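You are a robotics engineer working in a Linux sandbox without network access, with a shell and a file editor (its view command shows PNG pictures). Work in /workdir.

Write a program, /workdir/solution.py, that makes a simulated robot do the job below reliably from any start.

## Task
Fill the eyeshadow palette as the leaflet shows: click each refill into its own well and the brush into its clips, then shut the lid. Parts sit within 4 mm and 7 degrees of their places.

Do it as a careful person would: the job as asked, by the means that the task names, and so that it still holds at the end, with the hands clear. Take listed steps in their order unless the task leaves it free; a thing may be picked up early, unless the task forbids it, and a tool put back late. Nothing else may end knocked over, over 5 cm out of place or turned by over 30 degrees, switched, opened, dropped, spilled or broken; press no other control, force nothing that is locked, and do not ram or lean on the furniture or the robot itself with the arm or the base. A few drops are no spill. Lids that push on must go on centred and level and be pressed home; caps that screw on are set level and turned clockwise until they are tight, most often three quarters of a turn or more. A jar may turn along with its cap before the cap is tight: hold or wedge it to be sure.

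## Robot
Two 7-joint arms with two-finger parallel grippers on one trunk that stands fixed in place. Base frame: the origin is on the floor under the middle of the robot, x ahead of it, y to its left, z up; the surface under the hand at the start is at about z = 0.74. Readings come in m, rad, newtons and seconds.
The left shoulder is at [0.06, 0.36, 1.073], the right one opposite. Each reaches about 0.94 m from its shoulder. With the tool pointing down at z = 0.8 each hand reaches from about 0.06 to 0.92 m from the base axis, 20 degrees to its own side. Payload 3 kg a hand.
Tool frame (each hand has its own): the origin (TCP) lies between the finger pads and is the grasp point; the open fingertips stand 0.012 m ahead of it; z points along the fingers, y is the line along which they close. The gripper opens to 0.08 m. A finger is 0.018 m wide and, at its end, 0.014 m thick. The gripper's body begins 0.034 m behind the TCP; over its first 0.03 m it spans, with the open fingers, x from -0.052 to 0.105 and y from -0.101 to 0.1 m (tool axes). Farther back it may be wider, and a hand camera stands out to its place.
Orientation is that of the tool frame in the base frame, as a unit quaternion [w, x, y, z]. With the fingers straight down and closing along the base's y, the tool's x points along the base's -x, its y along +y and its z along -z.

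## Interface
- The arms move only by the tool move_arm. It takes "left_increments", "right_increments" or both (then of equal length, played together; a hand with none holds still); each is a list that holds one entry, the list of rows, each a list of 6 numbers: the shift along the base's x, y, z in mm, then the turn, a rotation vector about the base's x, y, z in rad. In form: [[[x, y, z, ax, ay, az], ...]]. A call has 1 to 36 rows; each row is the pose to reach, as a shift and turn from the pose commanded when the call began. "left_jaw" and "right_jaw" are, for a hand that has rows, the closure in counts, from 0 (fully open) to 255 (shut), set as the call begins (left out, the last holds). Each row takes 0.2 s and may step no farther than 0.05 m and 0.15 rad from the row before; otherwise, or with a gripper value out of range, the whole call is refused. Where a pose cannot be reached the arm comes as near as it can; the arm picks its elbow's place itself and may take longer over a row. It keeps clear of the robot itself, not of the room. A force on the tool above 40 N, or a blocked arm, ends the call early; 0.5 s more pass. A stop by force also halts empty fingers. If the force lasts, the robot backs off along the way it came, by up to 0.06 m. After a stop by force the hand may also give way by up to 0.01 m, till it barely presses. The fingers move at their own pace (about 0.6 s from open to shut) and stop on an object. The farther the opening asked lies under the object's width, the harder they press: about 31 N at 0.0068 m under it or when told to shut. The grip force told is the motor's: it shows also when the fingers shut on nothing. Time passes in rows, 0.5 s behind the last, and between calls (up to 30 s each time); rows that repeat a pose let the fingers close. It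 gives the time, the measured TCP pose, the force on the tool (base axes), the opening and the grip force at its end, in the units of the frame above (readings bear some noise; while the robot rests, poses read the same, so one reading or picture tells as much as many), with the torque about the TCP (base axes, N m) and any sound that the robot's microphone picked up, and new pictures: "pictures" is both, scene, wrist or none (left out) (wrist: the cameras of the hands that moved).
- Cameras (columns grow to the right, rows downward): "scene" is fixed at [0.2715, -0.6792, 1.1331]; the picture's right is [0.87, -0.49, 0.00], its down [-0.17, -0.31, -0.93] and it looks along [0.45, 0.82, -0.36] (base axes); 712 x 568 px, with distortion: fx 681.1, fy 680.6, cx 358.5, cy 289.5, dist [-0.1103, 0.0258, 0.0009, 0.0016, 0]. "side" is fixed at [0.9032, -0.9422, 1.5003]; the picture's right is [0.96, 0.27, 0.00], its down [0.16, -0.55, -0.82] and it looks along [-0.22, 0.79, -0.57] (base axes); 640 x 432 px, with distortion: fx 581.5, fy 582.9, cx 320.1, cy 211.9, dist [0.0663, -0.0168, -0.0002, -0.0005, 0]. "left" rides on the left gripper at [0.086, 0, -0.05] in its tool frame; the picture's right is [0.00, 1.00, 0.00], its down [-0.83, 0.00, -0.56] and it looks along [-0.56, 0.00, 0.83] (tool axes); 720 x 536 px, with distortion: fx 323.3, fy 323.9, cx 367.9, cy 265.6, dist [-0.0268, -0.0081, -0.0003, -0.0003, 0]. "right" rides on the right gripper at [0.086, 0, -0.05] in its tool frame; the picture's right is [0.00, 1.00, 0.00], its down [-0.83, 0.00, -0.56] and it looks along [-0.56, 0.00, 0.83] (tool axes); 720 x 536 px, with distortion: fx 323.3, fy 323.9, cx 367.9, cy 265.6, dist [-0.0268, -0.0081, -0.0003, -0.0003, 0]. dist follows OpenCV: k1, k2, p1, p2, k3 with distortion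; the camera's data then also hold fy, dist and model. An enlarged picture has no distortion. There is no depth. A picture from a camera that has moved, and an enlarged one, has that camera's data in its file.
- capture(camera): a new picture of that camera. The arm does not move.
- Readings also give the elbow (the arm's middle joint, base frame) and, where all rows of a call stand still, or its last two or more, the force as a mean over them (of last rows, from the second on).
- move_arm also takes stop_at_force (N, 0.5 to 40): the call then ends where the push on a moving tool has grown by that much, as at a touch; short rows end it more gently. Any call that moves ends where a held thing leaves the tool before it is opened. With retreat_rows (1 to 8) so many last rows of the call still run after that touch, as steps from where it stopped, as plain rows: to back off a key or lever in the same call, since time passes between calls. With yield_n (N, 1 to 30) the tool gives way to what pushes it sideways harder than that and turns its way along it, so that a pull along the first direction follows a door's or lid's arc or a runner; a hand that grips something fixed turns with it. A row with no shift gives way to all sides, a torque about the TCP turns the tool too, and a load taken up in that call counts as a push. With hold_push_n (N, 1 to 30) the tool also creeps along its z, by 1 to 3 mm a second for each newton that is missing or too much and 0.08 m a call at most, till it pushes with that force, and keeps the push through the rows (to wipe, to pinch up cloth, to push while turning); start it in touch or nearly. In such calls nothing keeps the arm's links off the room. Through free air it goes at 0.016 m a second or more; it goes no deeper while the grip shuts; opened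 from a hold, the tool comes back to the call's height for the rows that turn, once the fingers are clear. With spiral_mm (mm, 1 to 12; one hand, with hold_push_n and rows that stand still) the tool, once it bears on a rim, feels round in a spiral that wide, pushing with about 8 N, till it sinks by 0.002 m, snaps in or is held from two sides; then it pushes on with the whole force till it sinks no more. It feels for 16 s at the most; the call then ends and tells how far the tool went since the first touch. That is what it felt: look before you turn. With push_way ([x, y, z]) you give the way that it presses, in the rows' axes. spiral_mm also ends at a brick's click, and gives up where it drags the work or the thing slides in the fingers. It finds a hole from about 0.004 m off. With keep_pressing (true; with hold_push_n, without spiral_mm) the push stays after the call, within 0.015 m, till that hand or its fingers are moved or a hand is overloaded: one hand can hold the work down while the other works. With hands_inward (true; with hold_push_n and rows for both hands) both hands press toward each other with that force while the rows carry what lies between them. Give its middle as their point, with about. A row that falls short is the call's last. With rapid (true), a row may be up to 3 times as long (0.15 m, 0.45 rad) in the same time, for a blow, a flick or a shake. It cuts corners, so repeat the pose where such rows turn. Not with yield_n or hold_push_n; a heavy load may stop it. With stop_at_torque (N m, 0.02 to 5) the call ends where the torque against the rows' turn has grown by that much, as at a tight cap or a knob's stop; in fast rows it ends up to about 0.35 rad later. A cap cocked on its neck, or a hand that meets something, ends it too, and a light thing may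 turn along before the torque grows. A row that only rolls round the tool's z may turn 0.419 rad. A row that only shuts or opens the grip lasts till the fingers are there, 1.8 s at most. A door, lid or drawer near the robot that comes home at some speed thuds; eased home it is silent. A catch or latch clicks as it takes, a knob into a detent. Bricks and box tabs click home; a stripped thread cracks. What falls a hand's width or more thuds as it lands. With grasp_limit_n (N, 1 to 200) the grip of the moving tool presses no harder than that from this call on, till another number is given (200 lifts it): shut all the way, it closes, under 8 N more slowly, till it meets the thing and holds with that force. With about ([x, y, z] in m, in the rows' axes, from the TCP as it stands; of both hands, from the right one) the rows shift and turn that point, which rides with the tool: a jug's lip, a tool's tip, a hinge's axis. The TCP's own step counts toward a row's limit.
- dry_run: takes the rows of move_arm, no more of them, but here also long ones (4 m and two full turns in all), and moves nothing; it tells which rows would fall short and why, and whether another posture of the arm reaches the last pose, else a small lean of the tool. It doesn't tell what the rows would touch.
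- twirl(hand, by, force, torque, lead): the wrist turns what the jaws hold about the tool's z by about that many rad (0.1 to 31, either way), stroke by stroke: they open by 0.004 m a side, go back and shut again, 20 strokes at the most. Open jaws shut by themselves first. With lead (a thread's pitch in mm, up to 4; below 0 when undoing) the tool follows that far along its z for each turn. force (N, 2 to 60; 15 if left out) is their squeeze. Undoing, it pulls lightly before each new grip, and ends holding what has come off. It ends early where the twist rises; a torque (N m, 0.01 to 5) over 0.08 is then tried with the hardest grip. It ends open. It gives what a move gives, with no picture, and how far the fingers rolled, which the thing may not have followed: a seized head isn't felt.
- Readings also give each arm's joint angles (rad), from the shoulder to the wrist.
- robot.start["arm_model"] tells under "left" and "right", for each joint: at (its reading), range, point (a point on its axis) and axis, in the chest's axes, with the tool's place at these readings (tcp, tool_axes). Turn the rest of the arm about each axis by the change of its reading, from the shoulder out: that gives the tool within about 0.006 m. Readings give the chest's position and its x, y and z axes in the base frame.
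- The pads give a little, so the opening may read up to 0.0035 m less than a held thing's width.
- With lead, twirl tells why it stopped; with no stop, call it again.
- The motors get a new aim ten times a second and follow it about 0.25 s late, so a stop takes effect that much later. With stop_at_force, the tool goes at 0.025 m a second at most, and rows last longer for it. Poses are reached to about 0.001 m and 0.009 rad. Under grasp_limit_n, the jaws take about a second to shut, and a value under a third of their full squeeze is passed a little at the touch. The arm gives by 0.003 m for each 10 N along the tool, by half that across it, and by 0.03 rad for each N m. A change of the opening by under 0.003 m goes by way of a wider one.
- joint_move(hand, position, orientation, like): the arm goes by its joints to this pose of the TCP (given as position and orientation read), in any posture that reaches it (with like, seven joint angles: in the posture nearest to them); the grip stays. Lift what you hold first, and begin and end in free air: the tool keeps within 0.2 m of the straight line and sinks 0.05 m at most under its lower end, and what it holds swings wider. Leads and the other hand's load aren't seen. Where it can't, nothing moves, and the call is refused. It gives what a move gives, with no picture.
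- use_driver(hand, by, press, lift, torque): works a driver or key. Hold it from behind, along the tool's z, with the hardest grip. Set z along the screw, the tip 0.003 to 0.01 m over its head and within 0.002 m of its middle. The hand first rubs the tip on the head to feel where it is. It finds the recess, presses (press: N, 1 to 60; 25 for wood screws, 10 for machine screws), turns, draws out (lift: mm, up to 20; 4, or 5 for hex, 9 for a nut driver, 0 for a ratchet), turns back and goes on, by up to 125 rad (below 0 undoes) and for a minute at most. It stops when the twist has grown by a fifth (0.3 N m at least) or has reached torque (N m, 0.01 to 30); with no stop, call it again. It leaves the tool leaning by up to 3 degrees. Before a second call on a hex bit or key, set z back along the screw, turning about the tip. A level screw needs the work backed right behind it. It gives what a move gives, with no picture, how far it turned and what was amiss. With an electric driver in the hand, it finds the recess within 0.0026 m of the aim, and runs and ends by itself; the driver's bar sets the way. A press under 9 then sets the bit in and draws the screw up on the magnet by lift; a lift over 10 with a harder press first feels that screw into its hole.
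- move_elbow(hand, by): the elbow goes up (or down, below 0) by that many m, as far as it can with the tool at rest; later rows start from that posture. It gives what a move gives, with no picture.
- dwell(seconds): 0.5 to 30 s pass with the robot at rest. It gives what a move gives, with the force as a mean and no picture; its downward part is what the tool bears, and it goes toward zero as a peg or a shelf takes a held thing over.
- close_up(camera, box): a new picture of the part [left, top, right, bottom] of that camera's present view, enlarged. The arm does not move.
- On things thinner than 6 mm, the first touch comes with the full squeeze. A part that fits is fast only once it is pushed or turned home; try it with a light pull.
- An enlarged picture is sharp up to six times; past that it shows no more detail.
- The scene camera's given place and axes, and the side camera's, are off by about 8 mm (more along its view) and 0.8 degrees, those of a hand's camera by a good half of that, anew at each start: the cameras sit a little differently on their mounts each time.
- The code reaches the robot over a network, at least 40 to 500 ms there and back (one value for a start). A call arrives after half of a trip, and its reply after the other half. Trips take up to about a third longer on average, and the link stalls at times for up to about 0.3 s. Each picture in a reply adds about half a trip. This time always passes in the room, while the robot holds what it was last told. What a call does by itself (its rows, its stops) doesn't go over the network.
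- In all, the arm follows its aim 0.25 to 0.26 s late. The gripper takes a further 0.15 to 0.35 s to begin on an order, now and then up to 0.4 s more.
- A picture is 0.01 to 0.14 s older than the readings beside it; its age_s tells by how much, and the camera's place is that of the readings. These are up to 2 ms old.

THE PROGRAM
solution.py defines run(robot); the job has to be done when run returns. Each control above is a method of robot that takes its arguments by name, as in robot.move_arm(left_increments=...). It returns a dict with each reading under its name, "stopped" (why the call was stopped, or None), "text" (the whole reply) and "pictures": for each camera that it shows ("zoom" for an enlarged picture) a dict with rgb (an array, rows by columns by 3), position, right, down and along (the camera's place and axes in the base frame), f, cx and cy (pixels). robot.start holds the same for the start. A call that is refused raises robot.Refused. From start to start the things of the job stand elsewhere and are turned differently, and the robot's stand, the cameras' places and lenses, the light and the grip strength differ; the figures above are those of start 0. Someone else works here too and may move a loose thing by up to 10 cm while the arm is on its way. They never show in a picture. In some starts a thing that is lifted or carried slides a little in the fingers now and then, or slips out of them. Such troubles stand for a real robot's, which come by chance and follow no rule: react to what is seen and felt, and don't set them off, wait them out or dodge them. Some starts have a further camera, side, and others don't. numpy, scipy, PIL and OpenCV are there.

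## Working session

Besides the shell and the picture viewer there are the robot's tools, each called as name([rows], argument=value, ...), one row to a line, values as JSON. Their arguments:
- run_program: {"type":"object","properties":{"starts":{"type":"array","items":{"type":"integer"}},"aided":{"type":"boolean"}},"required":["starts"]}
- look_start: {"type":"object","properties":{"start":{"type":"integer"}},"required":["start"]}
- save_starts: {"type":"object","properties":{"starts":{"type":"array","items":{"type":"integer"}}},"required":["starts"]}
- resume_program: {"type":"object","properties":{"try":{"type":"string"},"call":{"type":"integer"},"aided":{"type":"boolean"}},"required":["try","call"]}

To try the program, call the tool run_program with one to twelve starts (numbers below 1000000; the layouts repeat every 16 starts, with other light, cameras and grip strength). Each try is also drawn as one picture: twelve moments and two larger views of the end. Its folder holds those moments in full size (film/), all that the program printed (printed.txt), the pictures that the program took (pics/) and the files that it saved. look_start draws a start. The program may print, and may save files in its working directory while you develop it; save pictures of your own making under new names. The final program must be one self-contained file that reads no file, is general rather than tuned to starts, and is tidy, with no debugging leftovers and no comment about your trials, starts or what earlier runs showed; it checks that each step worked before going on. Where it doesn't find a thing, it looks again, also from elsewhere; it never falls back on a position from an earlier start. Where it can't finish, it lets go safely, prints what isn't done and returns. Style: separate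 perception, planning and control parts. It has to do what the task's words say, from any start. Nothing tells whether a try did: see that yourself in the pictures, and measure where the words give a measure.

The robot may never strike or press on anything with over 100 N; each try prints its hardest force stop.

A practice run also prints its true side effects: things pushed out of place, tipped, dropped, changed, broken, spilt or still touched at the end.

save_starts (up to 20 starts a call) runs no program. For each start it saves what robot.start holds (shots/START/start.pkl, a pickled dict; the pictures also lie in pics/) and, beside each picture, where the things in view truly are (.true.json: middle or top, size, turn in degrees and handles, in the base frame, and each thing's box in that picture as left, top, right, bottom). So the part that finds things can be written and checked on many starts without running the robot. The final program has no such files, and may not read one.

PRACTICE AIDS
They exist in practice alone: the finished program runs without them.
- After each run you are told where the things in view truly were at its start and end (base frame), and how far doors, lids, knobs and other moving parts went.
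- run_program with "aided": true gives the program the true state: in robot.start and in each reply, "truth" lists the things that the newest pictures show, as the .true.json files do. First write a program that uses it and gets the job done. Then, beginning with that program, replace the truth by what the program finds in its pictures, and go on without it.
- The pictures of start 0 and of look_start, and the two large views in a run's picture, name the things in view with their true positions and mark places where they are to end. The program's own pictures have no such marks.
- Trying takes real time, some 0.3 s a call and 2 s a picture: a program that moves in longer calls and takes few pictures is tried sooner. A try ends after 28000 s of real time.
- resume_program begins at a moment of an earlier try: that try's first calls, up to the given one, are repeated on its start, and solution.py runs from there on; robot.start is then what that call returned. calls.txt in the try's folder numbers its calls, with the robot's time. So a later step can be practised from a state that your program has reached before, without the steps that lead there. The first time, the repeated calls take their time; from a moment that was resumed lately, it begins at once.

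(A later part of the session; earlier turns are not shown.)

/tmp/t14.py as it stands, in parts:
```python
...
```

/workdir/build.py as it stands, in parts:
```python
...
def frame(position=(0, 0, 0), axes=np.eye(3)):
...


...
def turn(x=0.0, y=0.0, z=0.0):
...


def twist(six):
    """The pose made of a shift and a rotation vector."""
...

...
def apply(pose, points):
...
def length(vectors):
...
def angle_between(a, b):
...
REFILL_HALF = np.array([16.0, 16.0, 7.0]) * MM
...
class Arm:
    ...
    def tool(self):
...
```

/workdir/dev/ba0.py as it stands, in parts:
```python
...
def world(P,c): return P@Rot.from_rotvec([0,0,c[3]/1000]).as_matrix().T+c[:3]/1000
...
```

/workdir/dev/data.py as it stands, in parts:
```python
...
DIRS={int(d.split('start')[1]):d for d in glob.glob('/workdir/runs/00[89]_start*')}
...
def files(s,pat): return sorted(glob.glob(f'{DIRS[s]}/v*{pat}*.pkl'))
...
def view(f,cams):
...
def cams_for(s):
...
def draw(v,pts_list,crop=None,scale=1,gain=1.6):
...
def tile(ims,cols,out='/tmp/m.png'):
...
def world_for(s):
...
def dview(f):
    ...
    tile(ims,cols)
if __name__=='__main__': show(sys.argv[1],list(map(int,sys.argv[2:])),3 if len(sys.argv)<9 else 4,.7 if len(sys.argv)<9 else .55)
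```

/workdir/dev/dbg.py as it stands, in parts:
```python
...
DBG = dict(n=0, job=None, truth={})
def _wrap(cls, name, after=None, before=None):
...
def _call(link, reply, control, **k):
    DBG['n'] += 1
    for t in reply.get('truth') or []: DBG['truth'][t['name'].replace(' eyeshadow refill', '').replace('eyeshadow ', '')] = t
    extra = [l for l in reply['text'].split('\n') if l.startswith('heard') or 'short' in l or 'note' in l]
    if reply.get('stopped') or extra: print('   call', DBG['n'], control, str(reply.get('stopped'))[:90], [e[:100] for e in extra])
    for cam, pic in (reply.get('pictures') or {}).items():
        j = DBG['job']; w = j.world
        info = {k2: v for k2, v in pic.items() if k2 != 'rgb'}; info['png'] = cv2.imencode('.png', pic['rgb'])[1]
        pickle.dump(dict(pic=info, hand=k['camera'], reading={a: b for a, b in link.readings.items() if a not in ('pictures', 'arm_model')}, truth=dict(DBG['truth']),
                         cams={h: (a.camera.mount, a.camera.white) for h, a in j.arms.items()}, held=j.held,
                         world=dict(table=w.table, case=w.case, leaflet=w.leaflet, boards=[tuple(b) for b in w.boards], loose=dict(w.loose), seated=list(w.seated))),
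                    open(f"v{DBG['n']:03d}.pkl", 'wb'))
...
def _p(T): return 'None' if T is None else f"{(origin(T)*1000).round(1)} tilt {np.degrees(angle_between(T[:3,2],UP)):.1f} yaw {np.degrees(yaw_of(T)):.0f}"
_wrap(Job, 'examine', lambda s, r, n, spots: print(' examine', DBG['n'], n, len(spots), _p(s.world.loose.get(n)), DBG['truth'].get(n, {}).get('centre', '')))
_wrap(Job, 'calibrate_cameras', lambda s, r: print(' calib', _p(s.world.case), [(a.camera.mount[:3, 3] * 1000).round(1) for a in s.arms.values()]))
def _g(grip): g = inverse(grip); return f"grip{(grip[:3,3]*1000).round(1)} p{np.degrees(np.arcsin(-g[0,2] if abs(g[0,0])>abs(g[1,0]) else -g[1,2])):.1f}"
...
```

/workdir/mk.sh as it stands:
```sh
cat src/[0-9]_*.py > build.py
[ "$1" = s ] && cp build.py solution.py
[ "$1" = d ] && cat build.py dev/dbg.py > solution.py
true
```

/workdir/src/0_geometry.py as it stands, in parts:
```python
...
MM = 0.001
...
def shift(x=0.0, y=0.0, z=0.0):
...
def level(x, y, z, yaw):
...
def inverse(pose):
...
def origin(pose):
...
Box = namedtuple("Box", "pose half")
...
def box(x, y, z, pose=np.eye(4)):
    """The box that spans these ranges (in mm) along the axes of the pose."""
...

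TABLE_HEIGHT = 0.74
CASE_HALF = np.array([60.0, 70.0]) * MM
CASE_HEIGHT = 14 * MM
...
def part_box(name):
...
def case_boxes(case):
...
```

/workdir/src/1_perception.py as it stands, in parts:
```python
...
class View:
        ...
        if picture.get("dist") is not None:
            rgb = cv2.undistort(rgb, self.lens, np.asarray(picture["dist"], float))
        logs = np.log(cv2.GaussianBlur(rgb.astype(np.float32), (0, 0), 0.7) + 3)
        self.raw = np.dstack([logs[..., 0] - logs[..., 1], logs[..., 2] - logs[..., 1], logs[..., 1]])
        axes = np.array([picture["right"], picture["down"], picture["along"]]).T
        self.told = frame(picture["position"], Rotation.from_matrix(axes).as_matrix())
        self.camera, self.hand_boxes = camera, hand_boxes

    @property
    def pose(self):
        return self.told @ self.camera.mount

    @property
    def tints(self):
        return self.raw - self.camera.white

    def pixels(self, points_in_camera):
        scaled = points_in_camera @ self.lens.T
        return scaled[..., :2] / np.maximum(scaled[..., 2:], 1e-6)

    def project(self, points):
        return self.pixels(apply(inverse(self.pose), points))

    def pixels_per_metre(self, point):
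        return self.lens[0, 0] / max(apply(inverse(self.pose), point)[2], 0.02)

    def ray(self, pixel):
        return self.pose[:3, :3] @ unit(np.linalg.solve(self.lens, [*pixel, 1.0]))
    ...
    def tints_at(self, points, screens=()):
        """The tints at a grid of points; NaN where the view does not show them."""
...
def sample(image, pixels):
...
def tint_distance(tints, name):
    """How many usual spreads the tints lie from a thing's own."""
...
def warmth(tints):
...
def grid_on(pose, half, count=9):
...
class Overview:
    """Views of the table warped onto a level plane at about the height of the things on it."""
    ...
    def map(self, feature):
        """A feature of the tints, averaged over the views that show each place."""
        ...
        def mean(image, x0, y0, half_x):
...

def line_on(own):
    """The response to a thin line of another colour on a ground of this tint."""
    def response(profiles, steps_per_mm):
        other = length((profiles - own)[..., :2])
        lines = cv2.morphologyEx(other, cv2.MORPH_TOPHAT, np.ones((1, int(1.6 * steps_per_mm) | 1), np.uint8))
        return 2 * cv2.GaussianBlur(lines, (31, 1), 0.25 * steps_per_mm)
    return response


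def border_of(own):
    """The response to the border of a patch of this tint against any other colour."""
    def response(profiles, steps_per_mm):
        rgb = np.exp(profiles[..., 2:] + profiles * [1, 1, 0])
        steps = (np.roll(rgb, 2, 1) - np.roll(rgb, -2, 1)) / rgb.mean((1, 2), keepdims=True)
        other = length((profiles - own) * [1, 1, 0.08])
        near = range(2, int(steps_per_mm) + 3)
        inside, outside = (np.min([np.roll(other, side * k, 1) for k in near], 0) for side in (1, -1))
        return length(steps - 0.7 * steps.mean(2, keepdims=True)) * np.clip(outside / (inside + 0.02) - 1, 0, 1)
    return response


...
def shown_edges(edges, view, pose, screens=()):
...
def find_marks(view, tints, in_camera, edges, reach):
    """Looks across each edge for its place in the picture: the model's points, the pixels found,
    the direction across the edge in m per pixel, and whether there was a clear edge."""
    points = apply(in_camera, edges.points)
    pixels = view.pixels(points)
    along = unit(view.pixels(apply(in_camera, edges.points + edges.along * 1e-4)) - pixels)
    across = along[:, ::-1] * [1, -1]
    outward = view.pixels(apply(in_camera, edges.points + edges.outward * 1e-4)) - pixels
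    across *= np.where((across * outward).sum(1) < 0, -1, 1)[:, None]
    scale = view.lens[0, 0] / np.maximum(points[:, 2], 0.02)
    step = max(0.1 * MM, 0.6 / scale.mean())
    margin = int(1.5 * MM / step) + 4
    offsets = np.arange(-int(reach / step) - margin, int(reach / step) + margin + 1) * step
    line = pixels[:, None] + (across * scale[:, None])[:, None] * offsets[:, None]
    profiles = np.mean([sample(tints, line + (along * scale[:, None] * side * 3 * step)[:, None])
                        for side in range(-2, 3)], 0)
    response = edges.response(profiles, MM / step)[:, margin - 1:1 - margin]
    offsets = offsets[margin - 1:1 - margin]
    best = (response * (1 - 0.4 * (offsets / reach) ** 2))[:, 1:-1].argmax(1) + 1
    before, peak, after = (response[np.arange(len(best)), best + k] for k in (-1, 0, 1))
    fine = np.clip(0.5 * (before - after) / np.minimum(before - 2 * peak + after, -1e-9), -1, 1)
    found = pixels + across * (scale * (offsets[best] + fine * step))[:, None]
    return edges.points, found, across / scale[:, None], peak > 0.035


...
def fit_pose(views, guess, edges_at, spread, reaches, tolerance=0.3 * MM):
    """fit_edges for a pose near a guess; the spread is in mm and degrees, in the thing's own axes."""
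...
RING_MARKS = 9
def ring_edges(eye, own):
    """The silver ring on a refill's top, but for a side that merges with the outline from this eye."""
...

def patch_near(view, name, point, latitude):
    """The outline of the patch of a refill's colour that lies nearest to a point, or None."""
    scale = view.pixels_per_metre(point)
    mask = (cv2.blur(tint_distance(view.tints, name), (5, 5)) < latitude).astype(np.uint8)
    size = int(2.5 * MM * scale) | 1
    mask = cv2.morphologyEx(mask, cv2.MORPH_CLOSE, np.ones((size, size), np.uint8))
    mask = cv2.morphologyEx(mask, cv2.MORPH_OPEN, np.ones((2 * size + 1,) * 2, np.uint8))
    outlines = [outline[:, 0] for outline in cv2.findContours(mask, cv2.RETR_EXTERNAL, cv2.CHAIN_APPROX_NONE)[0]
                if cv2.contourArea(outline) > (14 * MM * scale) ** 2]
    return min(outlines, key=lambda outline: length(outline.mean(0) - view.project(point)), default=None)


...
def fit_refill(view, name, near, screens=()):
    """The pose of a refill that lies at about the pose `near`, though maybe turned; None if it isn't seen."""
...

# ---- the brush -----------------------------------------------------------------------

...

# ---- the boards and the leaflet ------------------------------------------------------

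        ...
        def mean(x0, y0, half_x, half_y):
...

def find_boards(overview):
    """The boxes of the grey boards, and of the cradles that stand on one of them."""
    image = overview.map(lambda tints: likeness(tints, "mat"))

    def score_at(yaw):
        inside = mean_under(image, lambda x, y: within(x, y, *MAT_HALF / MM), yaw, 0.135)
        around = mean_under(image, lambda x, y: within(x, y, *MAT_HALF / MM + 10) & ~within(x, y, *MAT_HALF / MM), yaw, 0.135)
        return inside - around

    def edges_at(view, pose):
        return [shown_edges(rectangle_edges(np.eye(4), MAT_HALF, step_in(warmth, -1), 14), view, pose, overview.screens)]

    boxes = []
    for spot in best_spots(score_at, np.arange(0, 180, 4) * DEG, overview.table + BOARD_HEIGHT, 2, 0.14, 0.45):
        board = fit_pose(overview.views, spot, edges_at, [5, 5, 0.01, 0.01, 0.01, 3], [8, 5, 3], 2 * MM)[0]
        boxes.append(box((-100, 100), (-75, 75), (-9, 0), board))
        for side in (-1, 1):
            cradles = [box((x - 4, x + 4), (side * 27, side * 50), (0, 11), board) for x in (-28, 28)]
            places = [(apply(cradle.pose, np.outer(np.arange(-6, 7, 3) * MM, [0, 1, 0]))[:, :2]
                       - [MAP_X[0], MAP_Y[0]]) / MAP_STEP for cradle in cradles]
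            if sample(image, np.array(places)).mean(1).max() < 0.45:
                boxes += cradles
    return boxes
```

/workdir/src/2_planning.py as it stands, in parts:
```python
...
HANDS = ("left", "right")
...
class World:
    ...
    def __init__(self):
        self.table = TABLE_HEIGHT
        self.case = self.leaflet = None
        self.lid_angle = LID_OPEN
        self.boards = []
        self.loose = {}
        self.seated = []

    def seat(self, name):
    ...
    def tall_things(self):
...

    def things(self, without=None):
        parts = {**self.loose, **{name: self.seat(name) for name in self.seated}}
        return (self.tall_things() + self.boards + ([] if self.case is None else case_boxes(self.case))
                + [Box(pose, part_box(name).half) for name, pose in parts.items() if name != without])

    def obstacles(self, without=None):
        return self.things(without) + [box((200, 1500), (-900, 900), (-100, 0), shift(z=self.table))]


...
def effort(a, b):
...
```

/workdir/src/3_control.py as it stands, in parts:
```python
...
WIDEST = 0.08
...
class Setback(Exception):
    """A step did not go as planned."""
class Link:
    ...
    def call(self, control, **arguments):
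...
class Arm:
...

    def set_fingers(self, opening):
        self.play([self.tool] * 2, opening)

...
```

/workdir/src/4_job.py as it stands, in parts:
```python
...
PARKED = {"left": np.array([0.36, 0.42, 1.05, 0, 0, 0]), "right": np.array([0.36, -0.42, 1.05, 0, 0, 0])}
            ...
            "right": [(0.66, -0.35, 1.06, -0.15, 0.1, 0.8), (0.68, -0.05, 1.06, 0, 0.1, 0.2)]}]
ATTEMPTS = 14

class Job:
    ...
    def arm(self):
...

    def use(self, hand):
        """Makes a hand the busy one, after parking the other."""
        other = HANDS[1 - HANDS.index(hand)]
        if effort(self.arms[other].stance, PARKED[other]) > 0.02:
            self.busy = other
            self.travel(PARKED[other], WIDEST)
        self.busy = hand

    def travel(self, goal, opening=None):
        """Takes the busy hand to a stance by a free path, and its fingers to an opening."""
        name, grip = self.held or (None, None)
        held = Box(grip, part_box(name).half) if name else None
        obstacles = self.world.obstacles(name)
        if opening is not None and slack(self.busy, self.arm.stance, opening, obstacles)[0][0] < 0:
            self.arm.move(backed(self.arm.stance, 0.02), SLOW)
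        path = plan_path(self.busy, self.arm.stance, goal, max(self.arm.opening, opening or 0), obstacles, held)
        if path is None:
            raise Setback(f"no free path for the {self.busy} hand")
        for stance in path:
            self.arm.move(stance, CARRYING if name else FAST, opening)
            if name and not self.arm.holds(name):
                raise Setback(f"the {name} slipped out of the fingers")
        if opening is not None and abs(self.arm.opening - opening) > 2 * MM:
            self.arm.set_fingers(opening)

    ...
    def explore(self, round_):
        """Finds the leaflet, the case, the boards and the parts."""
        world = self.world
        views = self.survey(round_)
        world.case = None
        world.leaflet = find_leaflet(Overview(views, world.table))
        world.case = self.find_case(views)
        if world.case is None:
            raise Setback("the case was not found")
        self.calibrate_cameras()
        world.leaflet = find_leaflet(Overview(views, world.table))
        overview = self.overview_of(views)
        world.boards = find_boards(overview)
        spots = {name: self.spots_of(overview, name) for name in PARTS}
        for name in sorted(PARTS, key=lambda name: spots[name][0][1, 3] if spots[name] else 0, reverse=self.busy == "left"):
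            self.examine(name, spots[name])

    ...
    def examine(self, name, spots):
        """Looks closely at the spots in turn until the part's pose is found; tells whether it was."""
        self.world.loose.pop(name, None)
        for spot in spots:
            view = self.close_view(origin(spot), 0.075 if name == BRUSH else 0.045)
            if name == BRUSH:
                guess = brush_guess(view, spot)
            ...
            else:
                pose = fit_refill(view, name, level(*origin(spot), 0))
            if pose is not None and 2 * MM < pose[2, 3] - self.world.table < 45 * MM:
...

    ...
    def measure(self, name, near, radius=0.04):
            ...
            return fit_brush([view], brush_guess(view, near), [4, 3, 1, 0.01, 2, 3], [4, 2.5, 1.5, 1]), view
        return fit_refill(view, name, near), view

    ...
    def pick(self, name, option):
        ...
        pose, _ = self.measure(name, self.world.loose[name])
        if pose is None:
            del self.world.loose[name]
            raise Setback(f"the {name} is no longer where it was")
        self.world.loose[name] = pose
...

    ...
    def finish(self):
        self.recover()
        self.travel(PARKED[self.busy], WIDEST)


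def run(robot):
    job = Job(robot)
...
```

```bash
cd /workdir && python3 - <<'E'
def sub(p,a,b,n=1):
    s=open(p).read(); assert s.count(a)>=1,(p,a); open(p,'w').write(s.replace(a,b) if n==0 else s.replace(a,b,n))
open('dev/ed.py','w').write('''def sub(p,a,b,n=1):
    p={'g':'src/0_geometry.py','v':'src/1_perception.py','p':'src/2_planning.py','c':'src/3_control.py','j':'src/4_job.py','d':'dev/dbg.py'}.get(p,p)
    s=open(p).read(); assert s.count(a)>=1,(p,a); open(p,'w').write(s.replace(a,b) if n==0 else s.replace(a,b,n))
def between(p,a,b,new):
    p={'g':'src/0_geometry.py','v':'src/1_perception.py','p':'src/2_planning.py','c':'src/3_control.py','j':'src/4_job.py','d':'dev/dbg.py'}.get(p,p)
    s=open(p).read(); i=s.index(a); k=s.index(b,i+1) if b else len(s); open(p,'w').write(s[:i]+new+s[k:])
''')
E
python3 - <<'E'
import sys; sys.path.insert(0,'/workdir/dev')
from ed import *
sub('v','''def find_boards(overview):''','''def find_wall(overview):
    """The y at which the table ends against the wall on the left; the nearest likely y if that isn't seen."""
    x, y = np.meshgrid(np.arange(0.45, 0.6, 0.004), np.arange(NEAREST_WALL - 0.02, 0.78, 0.002))
    points = np.dstack([x, y, np.full_like(x, overview.table)])
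    profile = np.ma.masked_invalid([warmth(view.tints_at(points)) for view in overview.views]).mean((0, 2))
    steps = (profile[:-6] - profile[6:]).filled(0)
    return y[steps.argmax() + 3, 0] if steps.max() > 0.2 else NEAREST_WALL


def find_boards(overview):''')
sub('v',"# ---- the boards and the leaflet ------------------------------------------------------","# ---- the boards, the leaflet and the wall --------------------------------------------")
sub('g',"TABLE_HEIGHT = 0.74\n","TABLE_HEIGHT, NEAREST_WALL = 0.74, 0.57\n")
sub('p',"self.table = TABLE_HEIGHT\n","self.table, self.wall = TABLE_HEIGHT, NEAREST_WALL\n")
sub('p','''        return self.things(without) + [box((200, 1500), (-900, 900), (-100, 0), shift(z=self.table))]''','''        """The things and the room: the table, the wall on its left, the wall and the shelf behind it."""
        corner = shift(0.8 if self.leaflet is None else self.leaflet[0, 3], self.wall, self.table)
        spans = [((-700, 400), (-1500, 0), (-100, 0)), ((-1100, 400), (0, 100), (0, 1000)),
                 ((210, 400), (-1500, 0), (0, 1000)), ((30, 400), (-1500, 0), (600, 1000))]
        return self.things(without) + [box(*span, corner) for span in spans]''')
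sub('c','''    def set_fingers(self, opening):''','''    @property
    def swivel(self):
        """How far the elbow has drifted round, out of the upright plane that the plans assume."""
        return abs(self.link.readings[self.hand + "_joint angles"][2])

    def untwist(self):
        joints = list(self.link.readings[self.hand + "_joint angles"])
        joints[0], joints[2], joints[4] = joints[0] + joints[2] * np.cos(joints[1]), 0.0, 0.0
        self.link.call("joint_move", hand=self.hand, position=list(self.link.readings[self.hand + "_position"]),
                       orientation=list(self.link.readings[self.hand + "_orientation"]), like=joints)

    def set_fingers(self, opening):''')
between('j','    def use(self, hand):','    def travel(','''    def park(self, hand):
        self.busy = hand
        if effort(self.arm.stance, PARKED[hand]) > 0.02:
            self.travel(PARKED[hand], WIDEST)
        if self.arm.swivel > 0.2:
            self.arm.untwist()

    def use(self, hand):
        """Makes a hand the busy one, after parking the other."""
        self.park(HANDS[1 - HANDS.index(hand)])
        if self.arms[hand].swivel > 0.45:
            self.park(hand)
        self.busy = hand

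''')
sub('j','''        world.case = None
''','''        world.case, world.wall = None, find_wall(Overview(views, world.table))
''')
sub('j',"pose = fit_refill(view, name, level(*origin(spot), 0))","pose = fit_refill(view, name, spot, self.world.low_things(name))")
sub('j',"return fit_refill(view, name, near), view","return fit_refill(view, name, near, self.world.low_things(name)), view")
between('p','    def things(self, without=None):','    def obstacles(','''    def low_things(self, without=None):
        parts = {**self.loose, **{name: self.seat(name) for name in self.seated}}
        return (self.boards + ([] if self.case is None else case_boxes(self.case))
                + [Box(pose, part_box(name).half) for name, pose in parts.items() if name != without])

    def things(self, without=None):
        return self.tall_things() + self.low_things(without)

''')
sub('j','''        if pose is None:
            raise Setback(f"the {name} is not seen between the fingers")
''','''        if pose is None or abs((inverse(self.arm.tool) @ pose)[1, 3]) > 3 * MM:
            raise Setback(f"the {name} is not seen between the fingers")
''')
sub('j','''        self.travel(PARKED[self.busy], WIDEST)


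def run''','''        self.park(self.busy)


def run''')
sub('j',"ATTEMPTS = 14","ATTEMPTS = 5")
sub('d',"world=dict(table=w.table,","world=dict(table=w.table, wall=w.wall,")
sub('d',"print(' calib', _p(s.world.case),","print(' calib', _p(s.world.case), round(s.world.wall, 2),")
s=open('/workdir/dev/dbg.py').read()+'''_wrap(Arm, 'untwist', lambda s, r: print('   untwisted', s.hand, np.array(s.link.readings[s.hand + '_joint angles'])), lambda s: print('   untwist', DBG['n'], np.array(s.link.readings[s.hand + '_joint angles'])))
'''
open('/workdir/dev/dbg.py','w').write(s)
E
sh mk.sh d; python3 -c "import build"
```

```text
(no output)
```

run_program(starts=[21], aided=true)

```text
start 21: the program ran to its end; ended at 386 s after 195 calls; force stops 0; side effects: none; picture: runs/012_start21/film.png
truly, at the start (base frame, m): palette case middle [0.661, -0.056, 0.751], turned -82.0 degrees; cream eyeshadow refill middle [0.695, 0.189, 0.756], turned -74.0 degrees; pink eyeshadow refill middle [0.544, -0.307, 0.747], turned 83.0 degrees; purple eyeshadow refill middle [0.639, 0.073, 0.747], turned -9.0 degrees; orange eyeshadow refill middle [0.683, 0.336, 0.747], turned 109.0 degrees; brown eyeshadow refill middle [0.601, 0.215, 0.747], turned 96.0 degrees; teal eyeshadow refill middle [0.688, -0.398, 0.747], turned -22.0 degrees; eyeshadow brush middle [0.725, -0.286, 0.754], turned 4.0 degrees; brush board middle [0.663, -0.26, 0.75], turned -87.0 degrees; refill board middle [0.695, 0.211, 0.744], turned -87.0 degrees; palette lid middle [0.768, -0.041, 0.797], turned to 125.0 degrees (shut 0.0, open 125.0); palette leaflet middle [0.9, 0.064, 0.873], turned -91.0 degrees
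truly, at the end (base frame, m): palette case middle [0.661, -0.056, 0.751], turned -82.0 degrees; cream eyeshadow refill middle [0.688, -0.008, 0.757], turned -82.0 degrees; pink eyeshadow refill middle [0.694, -0.051, 0.756], turned 98.0 degrees; purple eyeshadow refill middle [0.7, -0.095, 0.756], turned -82.0 degrees; orange eyeshadow refill middle [0.683, 0.336, 0.747], turned 109.0 degrees; brown eyeshadow refill middle [0.601, 0.215, 0.747], turned 96.0 degrees; teal eyeshadow refill middle [0.688, -0.398, 0.747], turned -22.0 degrees; eyeshadow brush middle [0.725, -0.286, 0.754], turned 4.0 degrees
truly, parts that move: palette lid turns from 0 (shut) to 125 (open) degrees: 125 at the start, 125 to 125 on the way, 125 at the end
im 88 grip[ 0.5 -0.1  9.3] p-0.3 miss [0.03 0.79 0.18] [-0.  -0.3  0.1] drop 5.3
  aim 90 grip[0.9 0.  9.1] p-0.3 miss [-0.59 -0.06  0.15] [0.3 0.1 0.1] drop 5.3
  aim 92 grip[ 0.5 -0.1  9.2] p-0.3 miss [-0.1  -0.69  0.94] [-0.1  0.5  0. ] drop 5.3
  before press [0.44 1.89 0.12]
   call 98 move_arm stopped in row 8 (right hand): the force on the tool changed by as much as was asked; the  ['heard: snap']
  press True 0.7755 [0.1, 0.5, -0.1]
done: purple
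 pick 99 pink right grip[ 0.   0.  14.8] p-0.0 [ 0.54 -0.31  0.76 -0.   -0.   -0.13] 0.39
  held w 0.0309 [ 543.8 -307.6  746.3] tilt 0.1 yaw -7
  aim 107 grip[ 0.8 -0.5 13.7] p0.0 miss [ 1.21 -0.35 20.42] [-0.  -0.2 -0.1] drop 6.8
  aim 110 grip[ 0.6  0.1 13.5] p-0.1 miss [-0.68 -1.22  0.07] [ 0.2 -0.1  0.2] drop 6.8
  aim 112 grip[ 0.8  0.2 13.8] p-0.0 miss [-0.51 -0.56  0.44] [ 0.1 -0.   0.2] drop 6.3
  aim 114 grip[ 0.6 -0.  13.5] p0.0 miss [-0.39  0.02 -0.01] [ 0.1  0.3 -0.3] drop 6.8
  before press [0.3  1.76 0.33]
   call 120 move_arm stopped in row 9 (right hand): the force on the tool changed by as much as was asked; the  ['heard: snap']
  press True 0.7755 [0.2, -0.4, -0.1]
done: pink
 pick 121 cream left grip[ 0.   0.  14.8] p-0.0 [0.7  0.19 0.77 0.   0.   0.29] 0.38
  held w 0.0313 [695.1 189.9 756.8] tilt 0.3 yaw 16
  aim 130 grip[-1.2  0.3 14.2] p-1.1 miss [ 0.99 -2.5  18.33] [-0.5  1.2 -0.3] drop 5.8
  aim 133 grip[-1.2  0.6 14.9] p-1.2 miss [0.51 1.22 1.03] [-0.   0.   0.1] drop 5.3
  aim 135 grip[-1.7  0.6 14.5] p-0.4 miss [ 1.02 -0.1  -0.04] [ 0.3 -0.8  0.1] drop 5.3
  aim 137 grip[-1.5  0.4 14.7] p-0.6 miss [-0.36 -0.9  -0.42] [0.4 0.3 0.1] drop 5.3
  aim 139 grip[-1.   0.4 14.5] p-1.2 miss [-0.65  0.58 -0.71] [-0.9  0.4  0. ] drop 5.8
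 examine 144 cream 1 [682.   -6.2 766.4] tilt 4.0 yaw 9 [0.688, -0.008, 0.757]
 pick 144 cream left grip[ 0.   0.  14.8] p-0.0 [ 0.68 -0.01  0.78  0.03 -0.06  0.16] 0.42
setback: the cream is no longer where it was
   untwist 160 [-0.86 -0.92  0.61  2.78  0.51  1.24 -0.64]
   untwisted right [-0.47 -0.79  0.26  2.8   0.21  1.13 -0.38]
 examine 163 cream 3 None [0.688, -0.008, 0.757]
setback: the cream was not found
 examine 178 cream 3 None [0.688, -0.008, 0.757]
setback: the cream was not found
 examine 193 cream 3 None [0.688, -0.008, 0.757]
setback: the cream was not found
   untwist 194 [-0.65 -0.85  0.43  2.8   0.35  1.17 -0.5 ]
   untwisted right [-0.38 -0.79  0.17  2.81  0.14  1.12 -0.32]
not done: cream, teal, brown, orange, brush, shutting the lid
```

```bash
cd /workdir && head -24 runs/012_start21/printed.txt | tail -14 | cut -c1-200; ls runs/012_start21/v1[3-6]*.pkl | sed 's/.*\///' | tr '\n' ' '; cat > /tmp/t16.py <<'E'
import sys; sys.path.insert(0,'/workdir/dev')
from data import *
run,n=sys.argv[1:3]; ims=[]
for k in map(int,sys.argv[3:]):
    v,w,d=dview(f'runs/{run}/v{k:03d}.pkl'); t=d['truth'][n]
    near=v.tool@d['held'][1] if d['held'] else S.level(*t['centre'],np.radians(t['yaw']))
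    log=[]; orig=S.fit_pose
    def fp(*a,**k):
        r=orig(*a,**k); log.append((r[1],r[0],a[1],a[2])); return r
    S.fit_pose=fp; p=S.fit_refill(v,n,near,w.low_things(n)); S.fit_pose=orig
    print(k,None if p is None else (S.origin(p)*1000).round(1),t['centre'],[(float(round(l[0],2)),round(np.degrees(S.angle_between(l[1][:3,2],S.UP)))) for l in log][:7],'tint',np.nanmedian(v.tints_at(S.grid_on(near@S.shift(z=.007),(.01,.01))),(0,1)))
    pts=[]
    if log: ag,q,g,E=max(log,key=lambda l:l[0]); q=q if p is None else p; pts.append((S.apply(q,np.vstack([e.points for e in E(v,q)])),(0,255,0)))
    patch=S.patch_near(v,n,S.origin(near),2.2)
    if patch is not None: pts.append((patch[::10].astype(float),(0,0,255)))
    im=draw(v,pts,(S.origin(near),.036,370),gain=1.3); cv2.putText(im,str(k),(3,16),0,.55,(0,255,255),1); ims.append(im)
tile(ims,4)
E
python3 /tmp/t16.py 012_start21 cream 139 142 144 146 2>&1 | tail -8
```

```text
   untwisted right [-0.45 -0.8   0.24  2.81  0.2   1.12 -0.37]
   untwist 60 [-0.57 -0.82  0.36  2.81  0.29  1.13 -0.45]
   untwisted right [-0.33 -0.78  0.13  2.82  0.11  1.1  -0.29]
   untwist 64 [ 0.36 -0.88 -0.52  2.79 -0.42  1.19  0.17]
   untwisted left [ 0.05 -0.79 -0.23  2.81 -0.18  1.12 -0.04]
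 examine 67 brush 3 None [0.725, -0.286, 0.754]
   untwist 68 [ 0.03 -0.79 -0.22  2.81 -0.17  1.12 -0.06]
   untwisted left [-0.11 -0.78 -0.09  2.81 -0.07  1.11 -0.14]
 examine 71 pink 1 [ 543.6 -307.6  746.4] tilt 0.1 yaw -7 [0.544, -0.307, 0.747]
 examine 73 teal 1 [ 687.8 -398.2  746.6] tilt 0.1 yaw -22 [0.688, -0.398, 0.747]
done: finding the things
 pick 73 purple right grip[ 0.  0. 10.] p-0.0 [ 0.64  0.07  0.76  0.   -0.    1.41] 0.2
  held w 0.0314 [638.9  72.4 746.9] tilt 0.2 yaw -9
  aim 83 grip[ 0.  -0.   9.4] p0.1 miss [-2.74  0.51 21.77] [-0.5 -0.1  0.5] drop 5.3
v130.pkl v133.pkl v135.pkl v137.pkl v139.pkl v142.pkl v144.pkl v146.pkl v148.pkl v150.pkl v153.pkl v155.pkl v157.pkl v159.pkl v163.pkl v165.pkl v167.pkl 139 [686.6  -6.8 761.5] [0.687, -0.007, 0.761] [(0.9, 1)] tint [ 0.034 -0.201 -0.653]
142 [688.5  -7.4 758.5] [0.688, -0.008, 0.757] [(0.86, 5), (0.32, 20), (0.18, 33), (0.36, 20), (0.28, 23), (0.22, 23), (0.56, 24)] tint [ 0.021 -0.183 -0.117]
144 [688.5  -6.9 759.7] [0.688, -0.008, 0.757] [(0.89, 9), (0.21, 27), (0.22, 24), (0.32, 27), (0.23, 11), (0.24, 27), (0.23, 33)] tint [ 0.022 -0.19  -0.235]
146 None [0.688, -0.008, 0.757] [(0.78, 8), (0.27, 31), (0.11, 32), (0.22, 31), (0.3, 24), (0.32, 91), (0.15, 85)] tint [ 0.023 -0.191 -0.318]
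```

View /tmp/m.png

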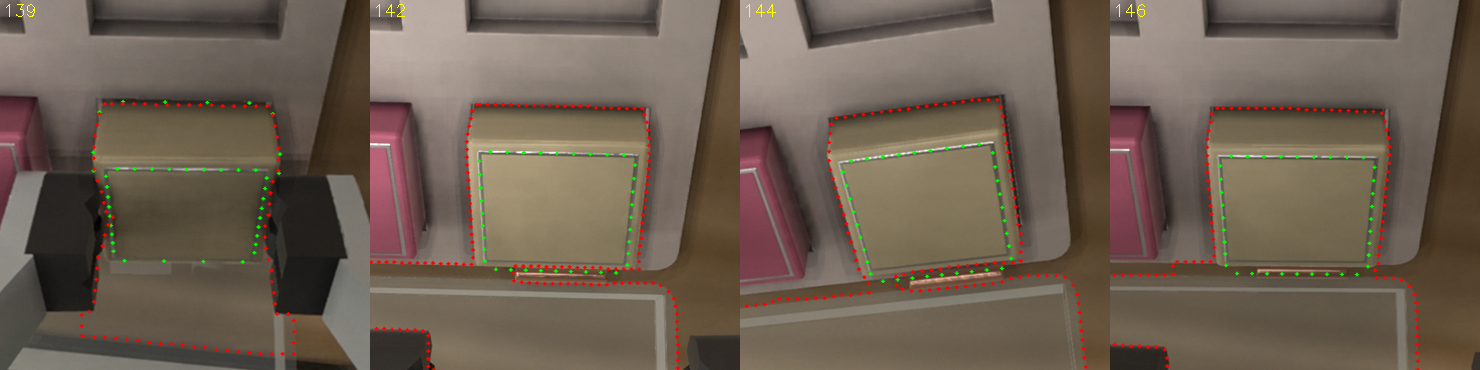

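```bash
cd /workdir && head -11 runs/012_start21/printed.txt | cut -c1-200; grep -n "setback" runs/012_start21/printed.txt | head -3
```

```text
   untwist 25 [-0.59 -0.83  0.38  2.81  0.3   1.15 -0.46]
   untwisted right [-0.36 -0.79  0.16  2.81  0.13  1.11 -0.3 ]
 calib [661.1 -56.  753.5] tilt 0.0 yaw 8 0.59 [array([-1.4, -1. , -5.4]), array([ 3.8, -2.1, -2.3])]
 examine 40 orange 1 [683.2 336.1 747.7] tilt 0.1 yaw 19 [0.683, 0.336, 0.747]
 examine 42 brown 1 [601.3 215.  747.2] tilt 0.1 yaw 6 [0.601, 0.215, 0.747]
 examine 44 cream 3 [695.4 189.8 756.2] tilt 0.1 yaw 16 [0.695, 0.189, 0.756]
 examine 46 purple 1 [639.   73.4 747.2] tilt 0.1 yaw -9 [0.639, 0.073, 0.747]
   untwist 47 [ 0.04 -0.8  -0.24  2.81 -0.18  1.11 -0.04]
   untwisted left [-0.11 -0.78 -0.09  2.82 -0.07  1.1  -0.15]
   untwist 53 [-0.73 -0.88  0.5   2.8   0.41  1.19 -0.56]
   untwisted right [-0.45 -0.8   0.24  2.81  0.2   1.12 -0.37]
52:setback: the cream is no longer where it was
56:setback: the cream was not found
58:setback: the cream was not found
```

```bash
cd /workdir && cp src/1_perception.py /tmp/perc_old.py && python3 - <<'E'
import sys; sys.path.insert(0,'/workdir/dev')
from ed import *
between('v','def patch_near(','# ---- the brush ---','''def corners_of(outline):
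    """The four corners of an outline that is about a quadrilateral, clockwise in the picture."""
    first = outline[length(outline - outline.mean(0)).argmax()]
    third = outline[length(outline - first).argmax()]
    aside = (outline - first) @ ((third - first)[::-1] * [1, -1])
    return np.array([first, outline[aside.argmax()], third, outline[aside.argmin()]], float)


def faces_near(view, name, point, roughest):
    """The corners of the smooth patches of a refill's colour, the nearest to a point first."""
    per_mm = view.pixels_per_metre(point) * MM
    tints = cv2.GaussianBlur(view.tints, (0, 0), 0.2 * per_mm)
    disc = cv2.getStructuringElement(cv2.MORPH_ELLIPSE, (int(1.2 * per_mm) | 1,) * 2)
    roughness = length(cv2.morphologyEx(tints, cv2.MORPH_GRADIENT, disc) * [1, 1, 0.5])
    mask = ((tint_distance(tints, name) < 4) & (roughness < roughest)).astype(np.uint8)
    mask = cv2.morphologyEx(mask, cv2.MORPH_OPEN, disc, iterations=2)
    faces = [corners_of(outline[:, 0]) for outline in cv2.findContours(mask, cv2.RETR_LIST, cv2.CHAIN_APPROX_NONE)[0]
             if 11 < np.sqrt(cv2.contourArea(outline)) / per_mm < 36]
    return sorted(faces, key=lambda corners: length(corners.mean(0) - view.project(point)))[:3]


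def poses_from_face(view, corners, face, half):
    """The two poses at which a refill shows these corners of a face, given in its own frame."""
    model = np.array([(-1, 1, 0), (1, 1, 0), (1, -1, 0), (-1, -1, 0)]) * [*half, 0]
    _, turns, shifts, _ = cv2.solvePnPGeneric(model, corners, view.lens, None, flags=cv2.SOLVEPNP_IPPE)
    return [view.pose @ twist(np.r_[moved[:, 0], turned[:, 0]]) @ inverse(face) for turned, moved in zip(turns, shifts)]


def refill_guesses(view, name, near):
    """Rough poses of a refill near a pose: that pose, then from its top, and then from its underside."""
    yield near
    for face, half in ((shift(z=REFILL_HALF[2]), 12 * MM), (turn(x=np.pi) @ shift(z=REFILL_HALF[2]), 14 * MM)):
        for roughest in (0.09, 0.05, 0.16):
            for corners in faces_near(view, name, origin(near), roughest):
                yield from (pose for pose in poses_from_face(view, corners, face, (half, half))
                            if length(origin(pose) - origin(near)) < 0.08)


def fit_refill_from(view, name, guess, screens):
    """Fits a refill to its ring, or to its outline too where some of the ring is out of sight.
    Gives a merit, from 0 for a fit that is just good enough to 1, and the pose."""
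    face = guess @ shift(z=REFILL_HALF[2] * np.sign(apply(inverse(guess), origin(view.pose))[2]))
    own = np.median(sample(view.tints, view.project(grid_on(face, (0.01, 0.01)))), (0, 1))

    def edges_at(_, pose):
        eye = apply(inverse(pose), origin(view.pose))
        ring, outline = (shown_edges(edges(eye, own), view, pose, screens) for edges in (ring_edges, outline_edges))
        return [ring] if len(ring.points) == 4 * RING_MARKS else [ring, outline]

    if tint_distance(own, name) > 4:
        return -1.0, guess
    pose, agreeing = fit_pose([view], guess, edges_at, [8, 8, 8, 15, 15, 10], [2.5, 1.5, 0.8, 0.5], 0.22 * MM)
    needed = 0.75 if 0 < len(edges_at(view, pose)[0].points) < 4 * RING_MARKS else 0.85
    return (agreeing - needed) / (1 - needed), pose


def fit_refill(view, name, near, screens=()):
    """The pose of a refill that lies near a pose, however it is turned; None if it isn't seen."""
    best = 0.0, None
    for guess in refill_guesses(view, name, near):
        best = max(best, fit_refill_from(view, name, guess, screens), key=lambda fit: fit[0])
        if best[0] > 0.6:
            break
    return best[1]


''')
between('v','def line_on(own):','def border_of(own):','''def line_on(own):
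    """The response to a thin line of another colour that bounds a ground of this tint."""
    def response(profiles, steps_per_mm):
        other = length((profiles - own)[..., :2])
        ground = np.mean([np.roll(other, k, 1) for k in range(int(0.8 * steps_per_mm) + 1, int(2 * steps_per_mm) + 2)], 0)
        lines = cv2.morphologyEx(other, cv2.MORPH_TOPHAT, np.ones((1, int(1.6 * steps_per_mm) | 1), np.uint8))
        return 2 * cv2.GaussianBlur(lines, (31, 1), 0.25 * steps_per_mm) / (1 + (ground / (0.2 * length(own[:2]) + 0.02)) ** 4)
    return response


''')
sub('v',"margin = int(1.5 * MM / step) + 4","margin = int(2 * MM / step) + 4")
E
cat > dev/evref.py <<'E'
"evaluate fit_refill on the old dataset and on dumps of aided runs"
import sys,time; sys.path.insert(0,'/workdir/dev')
from data import *
def items(runs):
    if 'old' in runs:
        for s in sorted(DIRS):
            cams,case=cams_for(s); w=world_for(s)
            for n in S.WELLS:
                v=view(files(s,'zoom_'+n)[0],cams); yield f'{s}',n,v,w,v.d['truth'][n],None
    for run in runs:
        for f in sorted(glob.glob(f'/workdir/runs/{run}*/v*.pkl')):
            v,w,d=dview(f)
            if d['pic'].get('dist') is not None or not w.boards: continue
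            for n in S.WELLS:
                t=d['truth'].get(n)
                if t is None: continue
                c=np.array(t['centre']); px=v.project(c); sz=np.array(v.raw.shape[1::-1])
                if S.length(px-sz/2)<.012*v.pixels_per_metre(c) and S.length(c-S.origin(v.pose))<.36:
                    yield f[14:-4],n,v,w,t,(v.tool@d['held'][1] if d['held'] and d['held'][0]==n else None)
if __name__=='__main__':
    rows=[];t0=time.time();ims=[]
    for tag,n,v,w,t,held in items(sys.argv[1:]):
        c=np.array(t['centre'])
        for near in ([S.level(c[0]+.005,c[1]-.004,c[2],np.radians(t['yaw']+30))]+([held] if held is not None else [S.level(*c,np.radians(t['yaw']))] if len(tag)>2 else [])):
            p=S.fit_refill(v,n,near,w.low_things(n))
            if p is None: print(tag,n,'none')
            else:
                e=(S.origin(p)-c)*1000; tilt=np.degrees(S.angle_between(p[:3,2],S.UP)); rows.append([*e,tilt-t['tilt']])
                if abs(e).max()<2.3 and abs(tilt-t['tilt'])<2.5: continue
                print(tag,n,np.round(rows[-1],1),t['tilt'])
            if len(ims)<8:
                pts=[(f,col) for r,col in((.09,(0,0,255)),(.05,(255,0,0)),(.16,(0,255,255))) for f in S.faces_near(v,n,c,r)]
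                if p is not None: pts.append((S.apply(p,S.ring_edges(np.array([0,0,1.]),None).points),(0,255,0)))
                im=draw(v,pts,(c,.03,370),gain=1.3); cv2.putText(im,tag,(3,16),0,.5,(0,255,255),1); ims.append(im)
    rows=np.array(rows); print(len(rows),np.median(rows,0),rows.std(0),round(time.time()-t0))
    if ims: tile(ims,4)
E
sh mk.sh; python3 dev/evref.py old 011 012
```

```text
25 orange [-0.1  0.1  0.   2.7] 20
30 cream none
207 [0.002 0.193 0.044 0.118] [0.459 0.525 0.803 0.532] 21
```

View /tmp/m.png

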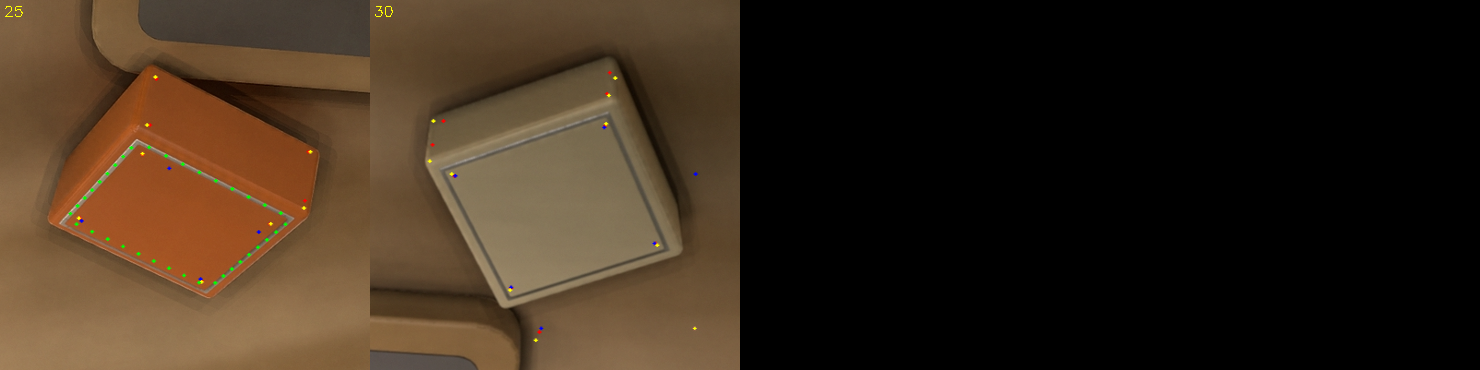

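```bash
cd /workdir && python3 - <<'E'
import sys; sys.path.insert(0,'/workdir/dev')
from ed import *
between('v','def line_on(own):','def border_of(own):','''def line_on(own):
    """The response to a thin line of another colour that bounds a ground of this tint."""
    def response(profiles, steps_per_mm):
        hue, other = length((profiles - own)[..., :2]), length((profiles - own) * [1, 1, 0.25])
        ground = np.mean([np.roll(hue, k, 1) for k in range(int(0.8 * steps_per_mm) + 1, int(2 * steps_per_mm) + 2)], 0)
        lines = cv2.morphologyEx(other, cv2.MORPH_TOPHAT, np.ones((1, int(1.6 * steps_per_mm) | 1), np.uint8))
        gate = 1 / (1 + (ground / (0.2 * length(own[:2]) + 0.02)) ** 4)
        return 2 * gate * cv2.GaussianBlur(lines, (31, 1), 0.25 * steps_per_mm)
    return response


''')
E
sh mk.sh; python3 dev/evref.py old 011 012; python3 /tmp/t14.py
```

```text
25 orange [-0.1  0.1  0.1  2.7] 20
012_start21/v130 cream [ -3.6   0.8   4.6 133.2] 1
012_start21/v130 cream [ -3.6   0.8   4.6 133.2] 1
012_start21/v157 cream [ 0.3 -0.1  0.7  4.9] 0
012_start21/v157 cream [ 0.3 -0.1  0.7  4.9] 0
012_start21/v189 cream [ 0.6 -0.   0.7  4.9] 0
012_start21/v189 cream [ 0.7 -0.1  0.6  5. ] 0
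208 [0.003 0.193 0.078 0.128] [ 0.577  0.517  0.912 13.012] 27
65 ['0.0/0', '0.0/0', '0.0/0', '0.0/0', '0.0/0', '0.1/0', '0.0/0', '0.1/0', '0.0/0', '0.0/0']
81 ['0.0/0', '0.0/0', '0.0/0', '0.0/0', '0.0/0', '0.0/0', '0.0/0', '0.1/0', '0.1/1', '0.0/0']
98 ['0.0/0', '0.0/0', '0.0/0', '0.0/0', '0.0/0', '0.0/0', '0.0/0', '0.0/0', '0.0/0', '0.0/0']
101 ['0.0/0', '0.0/0', '0.0/0', '0.0/0', '0.0/0', '0.0/0', '0.0/0', '0.0/0', '0.0/0', '0.0/0']
```

View /tmp/m.png

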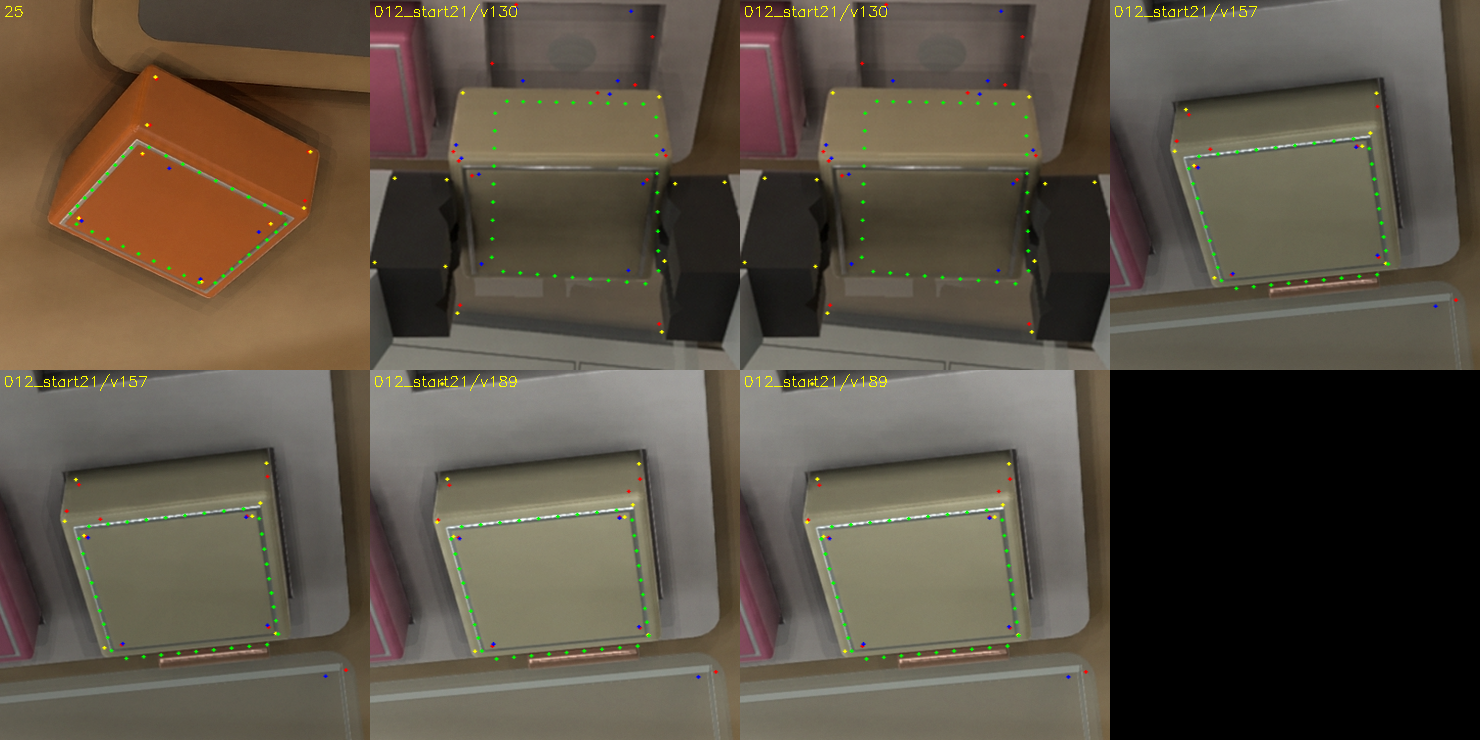

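```bash
cd /workdir && python3 - <<'E'
import sys; sys.path.insert(0,'/workdir/dev')
from ed import *
between('v','def line_on(own):','def border_of(own):','''def line_on(own):
    """The response to the first thin line of another colour, going outward over a ground of this tint."""
    def response(profiles, steps_per_mm):
        hue, other = length((profiles - own)[..., :2]), length((profiles - own) * [1, 1, 0.25])
        lines = cv2.morphologyEx(other, cv2.MORPH_TOPHAT, np.ones((1, int(1.6 * steps_per_mm) | 1), np.uint8))
        lines = cv2.GaussianBlur(lines, (31, 1), 0.25 * steps_per_mm)
        inward = range(int(1.1 * steps_per_mm) + 1, int(2.4 * steps_per_mm) + 2)
        ground = np.mean([np.roll(hue, k, 1) for k in inward], 0) / (0.2 * length(own[:2]) + 0.02)
        earlier = np.max([np.roll(lines, k, 1) for k in inward], 0) / 0.02
        return 0.17 * lines / (lines + 0.05) / (1 + ground ** 4 + earlier ** 4)
    return response


''')
sub('v',"margin = int(2 * MM / step) + 4","margin = int(2.4 * MM / step) + 4")
between('v','def refill_guesses(','def fit_refill_from(','''def refill_guesses(view, name, near, upright):
    """Rough poses of a refill near a pose, from a face that is taken for its top or else its underside."""
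    face, half = (turn(), 12 * MM) if upright else (turn(x=np.pi), 14 * MM)
    if upright == (near[:3, 2] @ (origin(view.pose) - origin(near)) > 0):
        yield near
    for roughest in (0.09, 0.05, 0.16):
        for corners in faces_near(view, name, origin(near), roughest):
            yield from (pose for pose in poses_from_face(view, corners, face @ shift(z=REFILL_HALF[2]), (half, half))
                        if length(origin(pose) - origin(near)) < 0.08)


''')
between('v','''    best = 0.0, None
    for guess in refill_guesses''','# ---- the brush ---','''    for upright in (True, False):
        best = 0.0, None
        for guess in refill_guesses(view, name, near, upright):
            best = max(best, fit_refill_from(view, name, guess, screens), key=lambda fit: fit[0])
            if best[0] > 0.6:
                break
        if best[1] is not None:
            break
    return best[1]


''')
E
sh mk.sh; python3 dev/evref.py old 011 012; python3 /tmp/t14.py
```

```text
18 teal [ 0.8  0.5 -2.5  0.3] 0
25 orange [ 0.2 -0.1 -0.3  2.6] 20
208 [ 0.051  0.207 -0.291  0.159] [0.525 0.512 0.803 0.555] 24
65 ['0.1/0', '0.0/0', '0.0/0', '0.0/0', '0.0/0', '0.1/0', '0.0/0', '0.1/0', '0.0/0', '0.1/0']
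81 ['0.0/0', '0.0/0', '0.0/0', '0.0/0', '0.0/0', '0.0/0', '0.0/0', '0.2/0', '0.0/0', '0.0/0']
98 ['0.0/0', '0.0/0', '0.1/0', '0.1/0', '0.1/0', '0.1/0', '0.0/0', '0.0/0', '0.0/0', '0.0/0']
101 ['0.0/0', '0.0/0', '0.1/0', '0.0/0', '0.2/1', '0.1/0', '0.0/0', '0.0/0', '0.0/0', '0.0/0']
```

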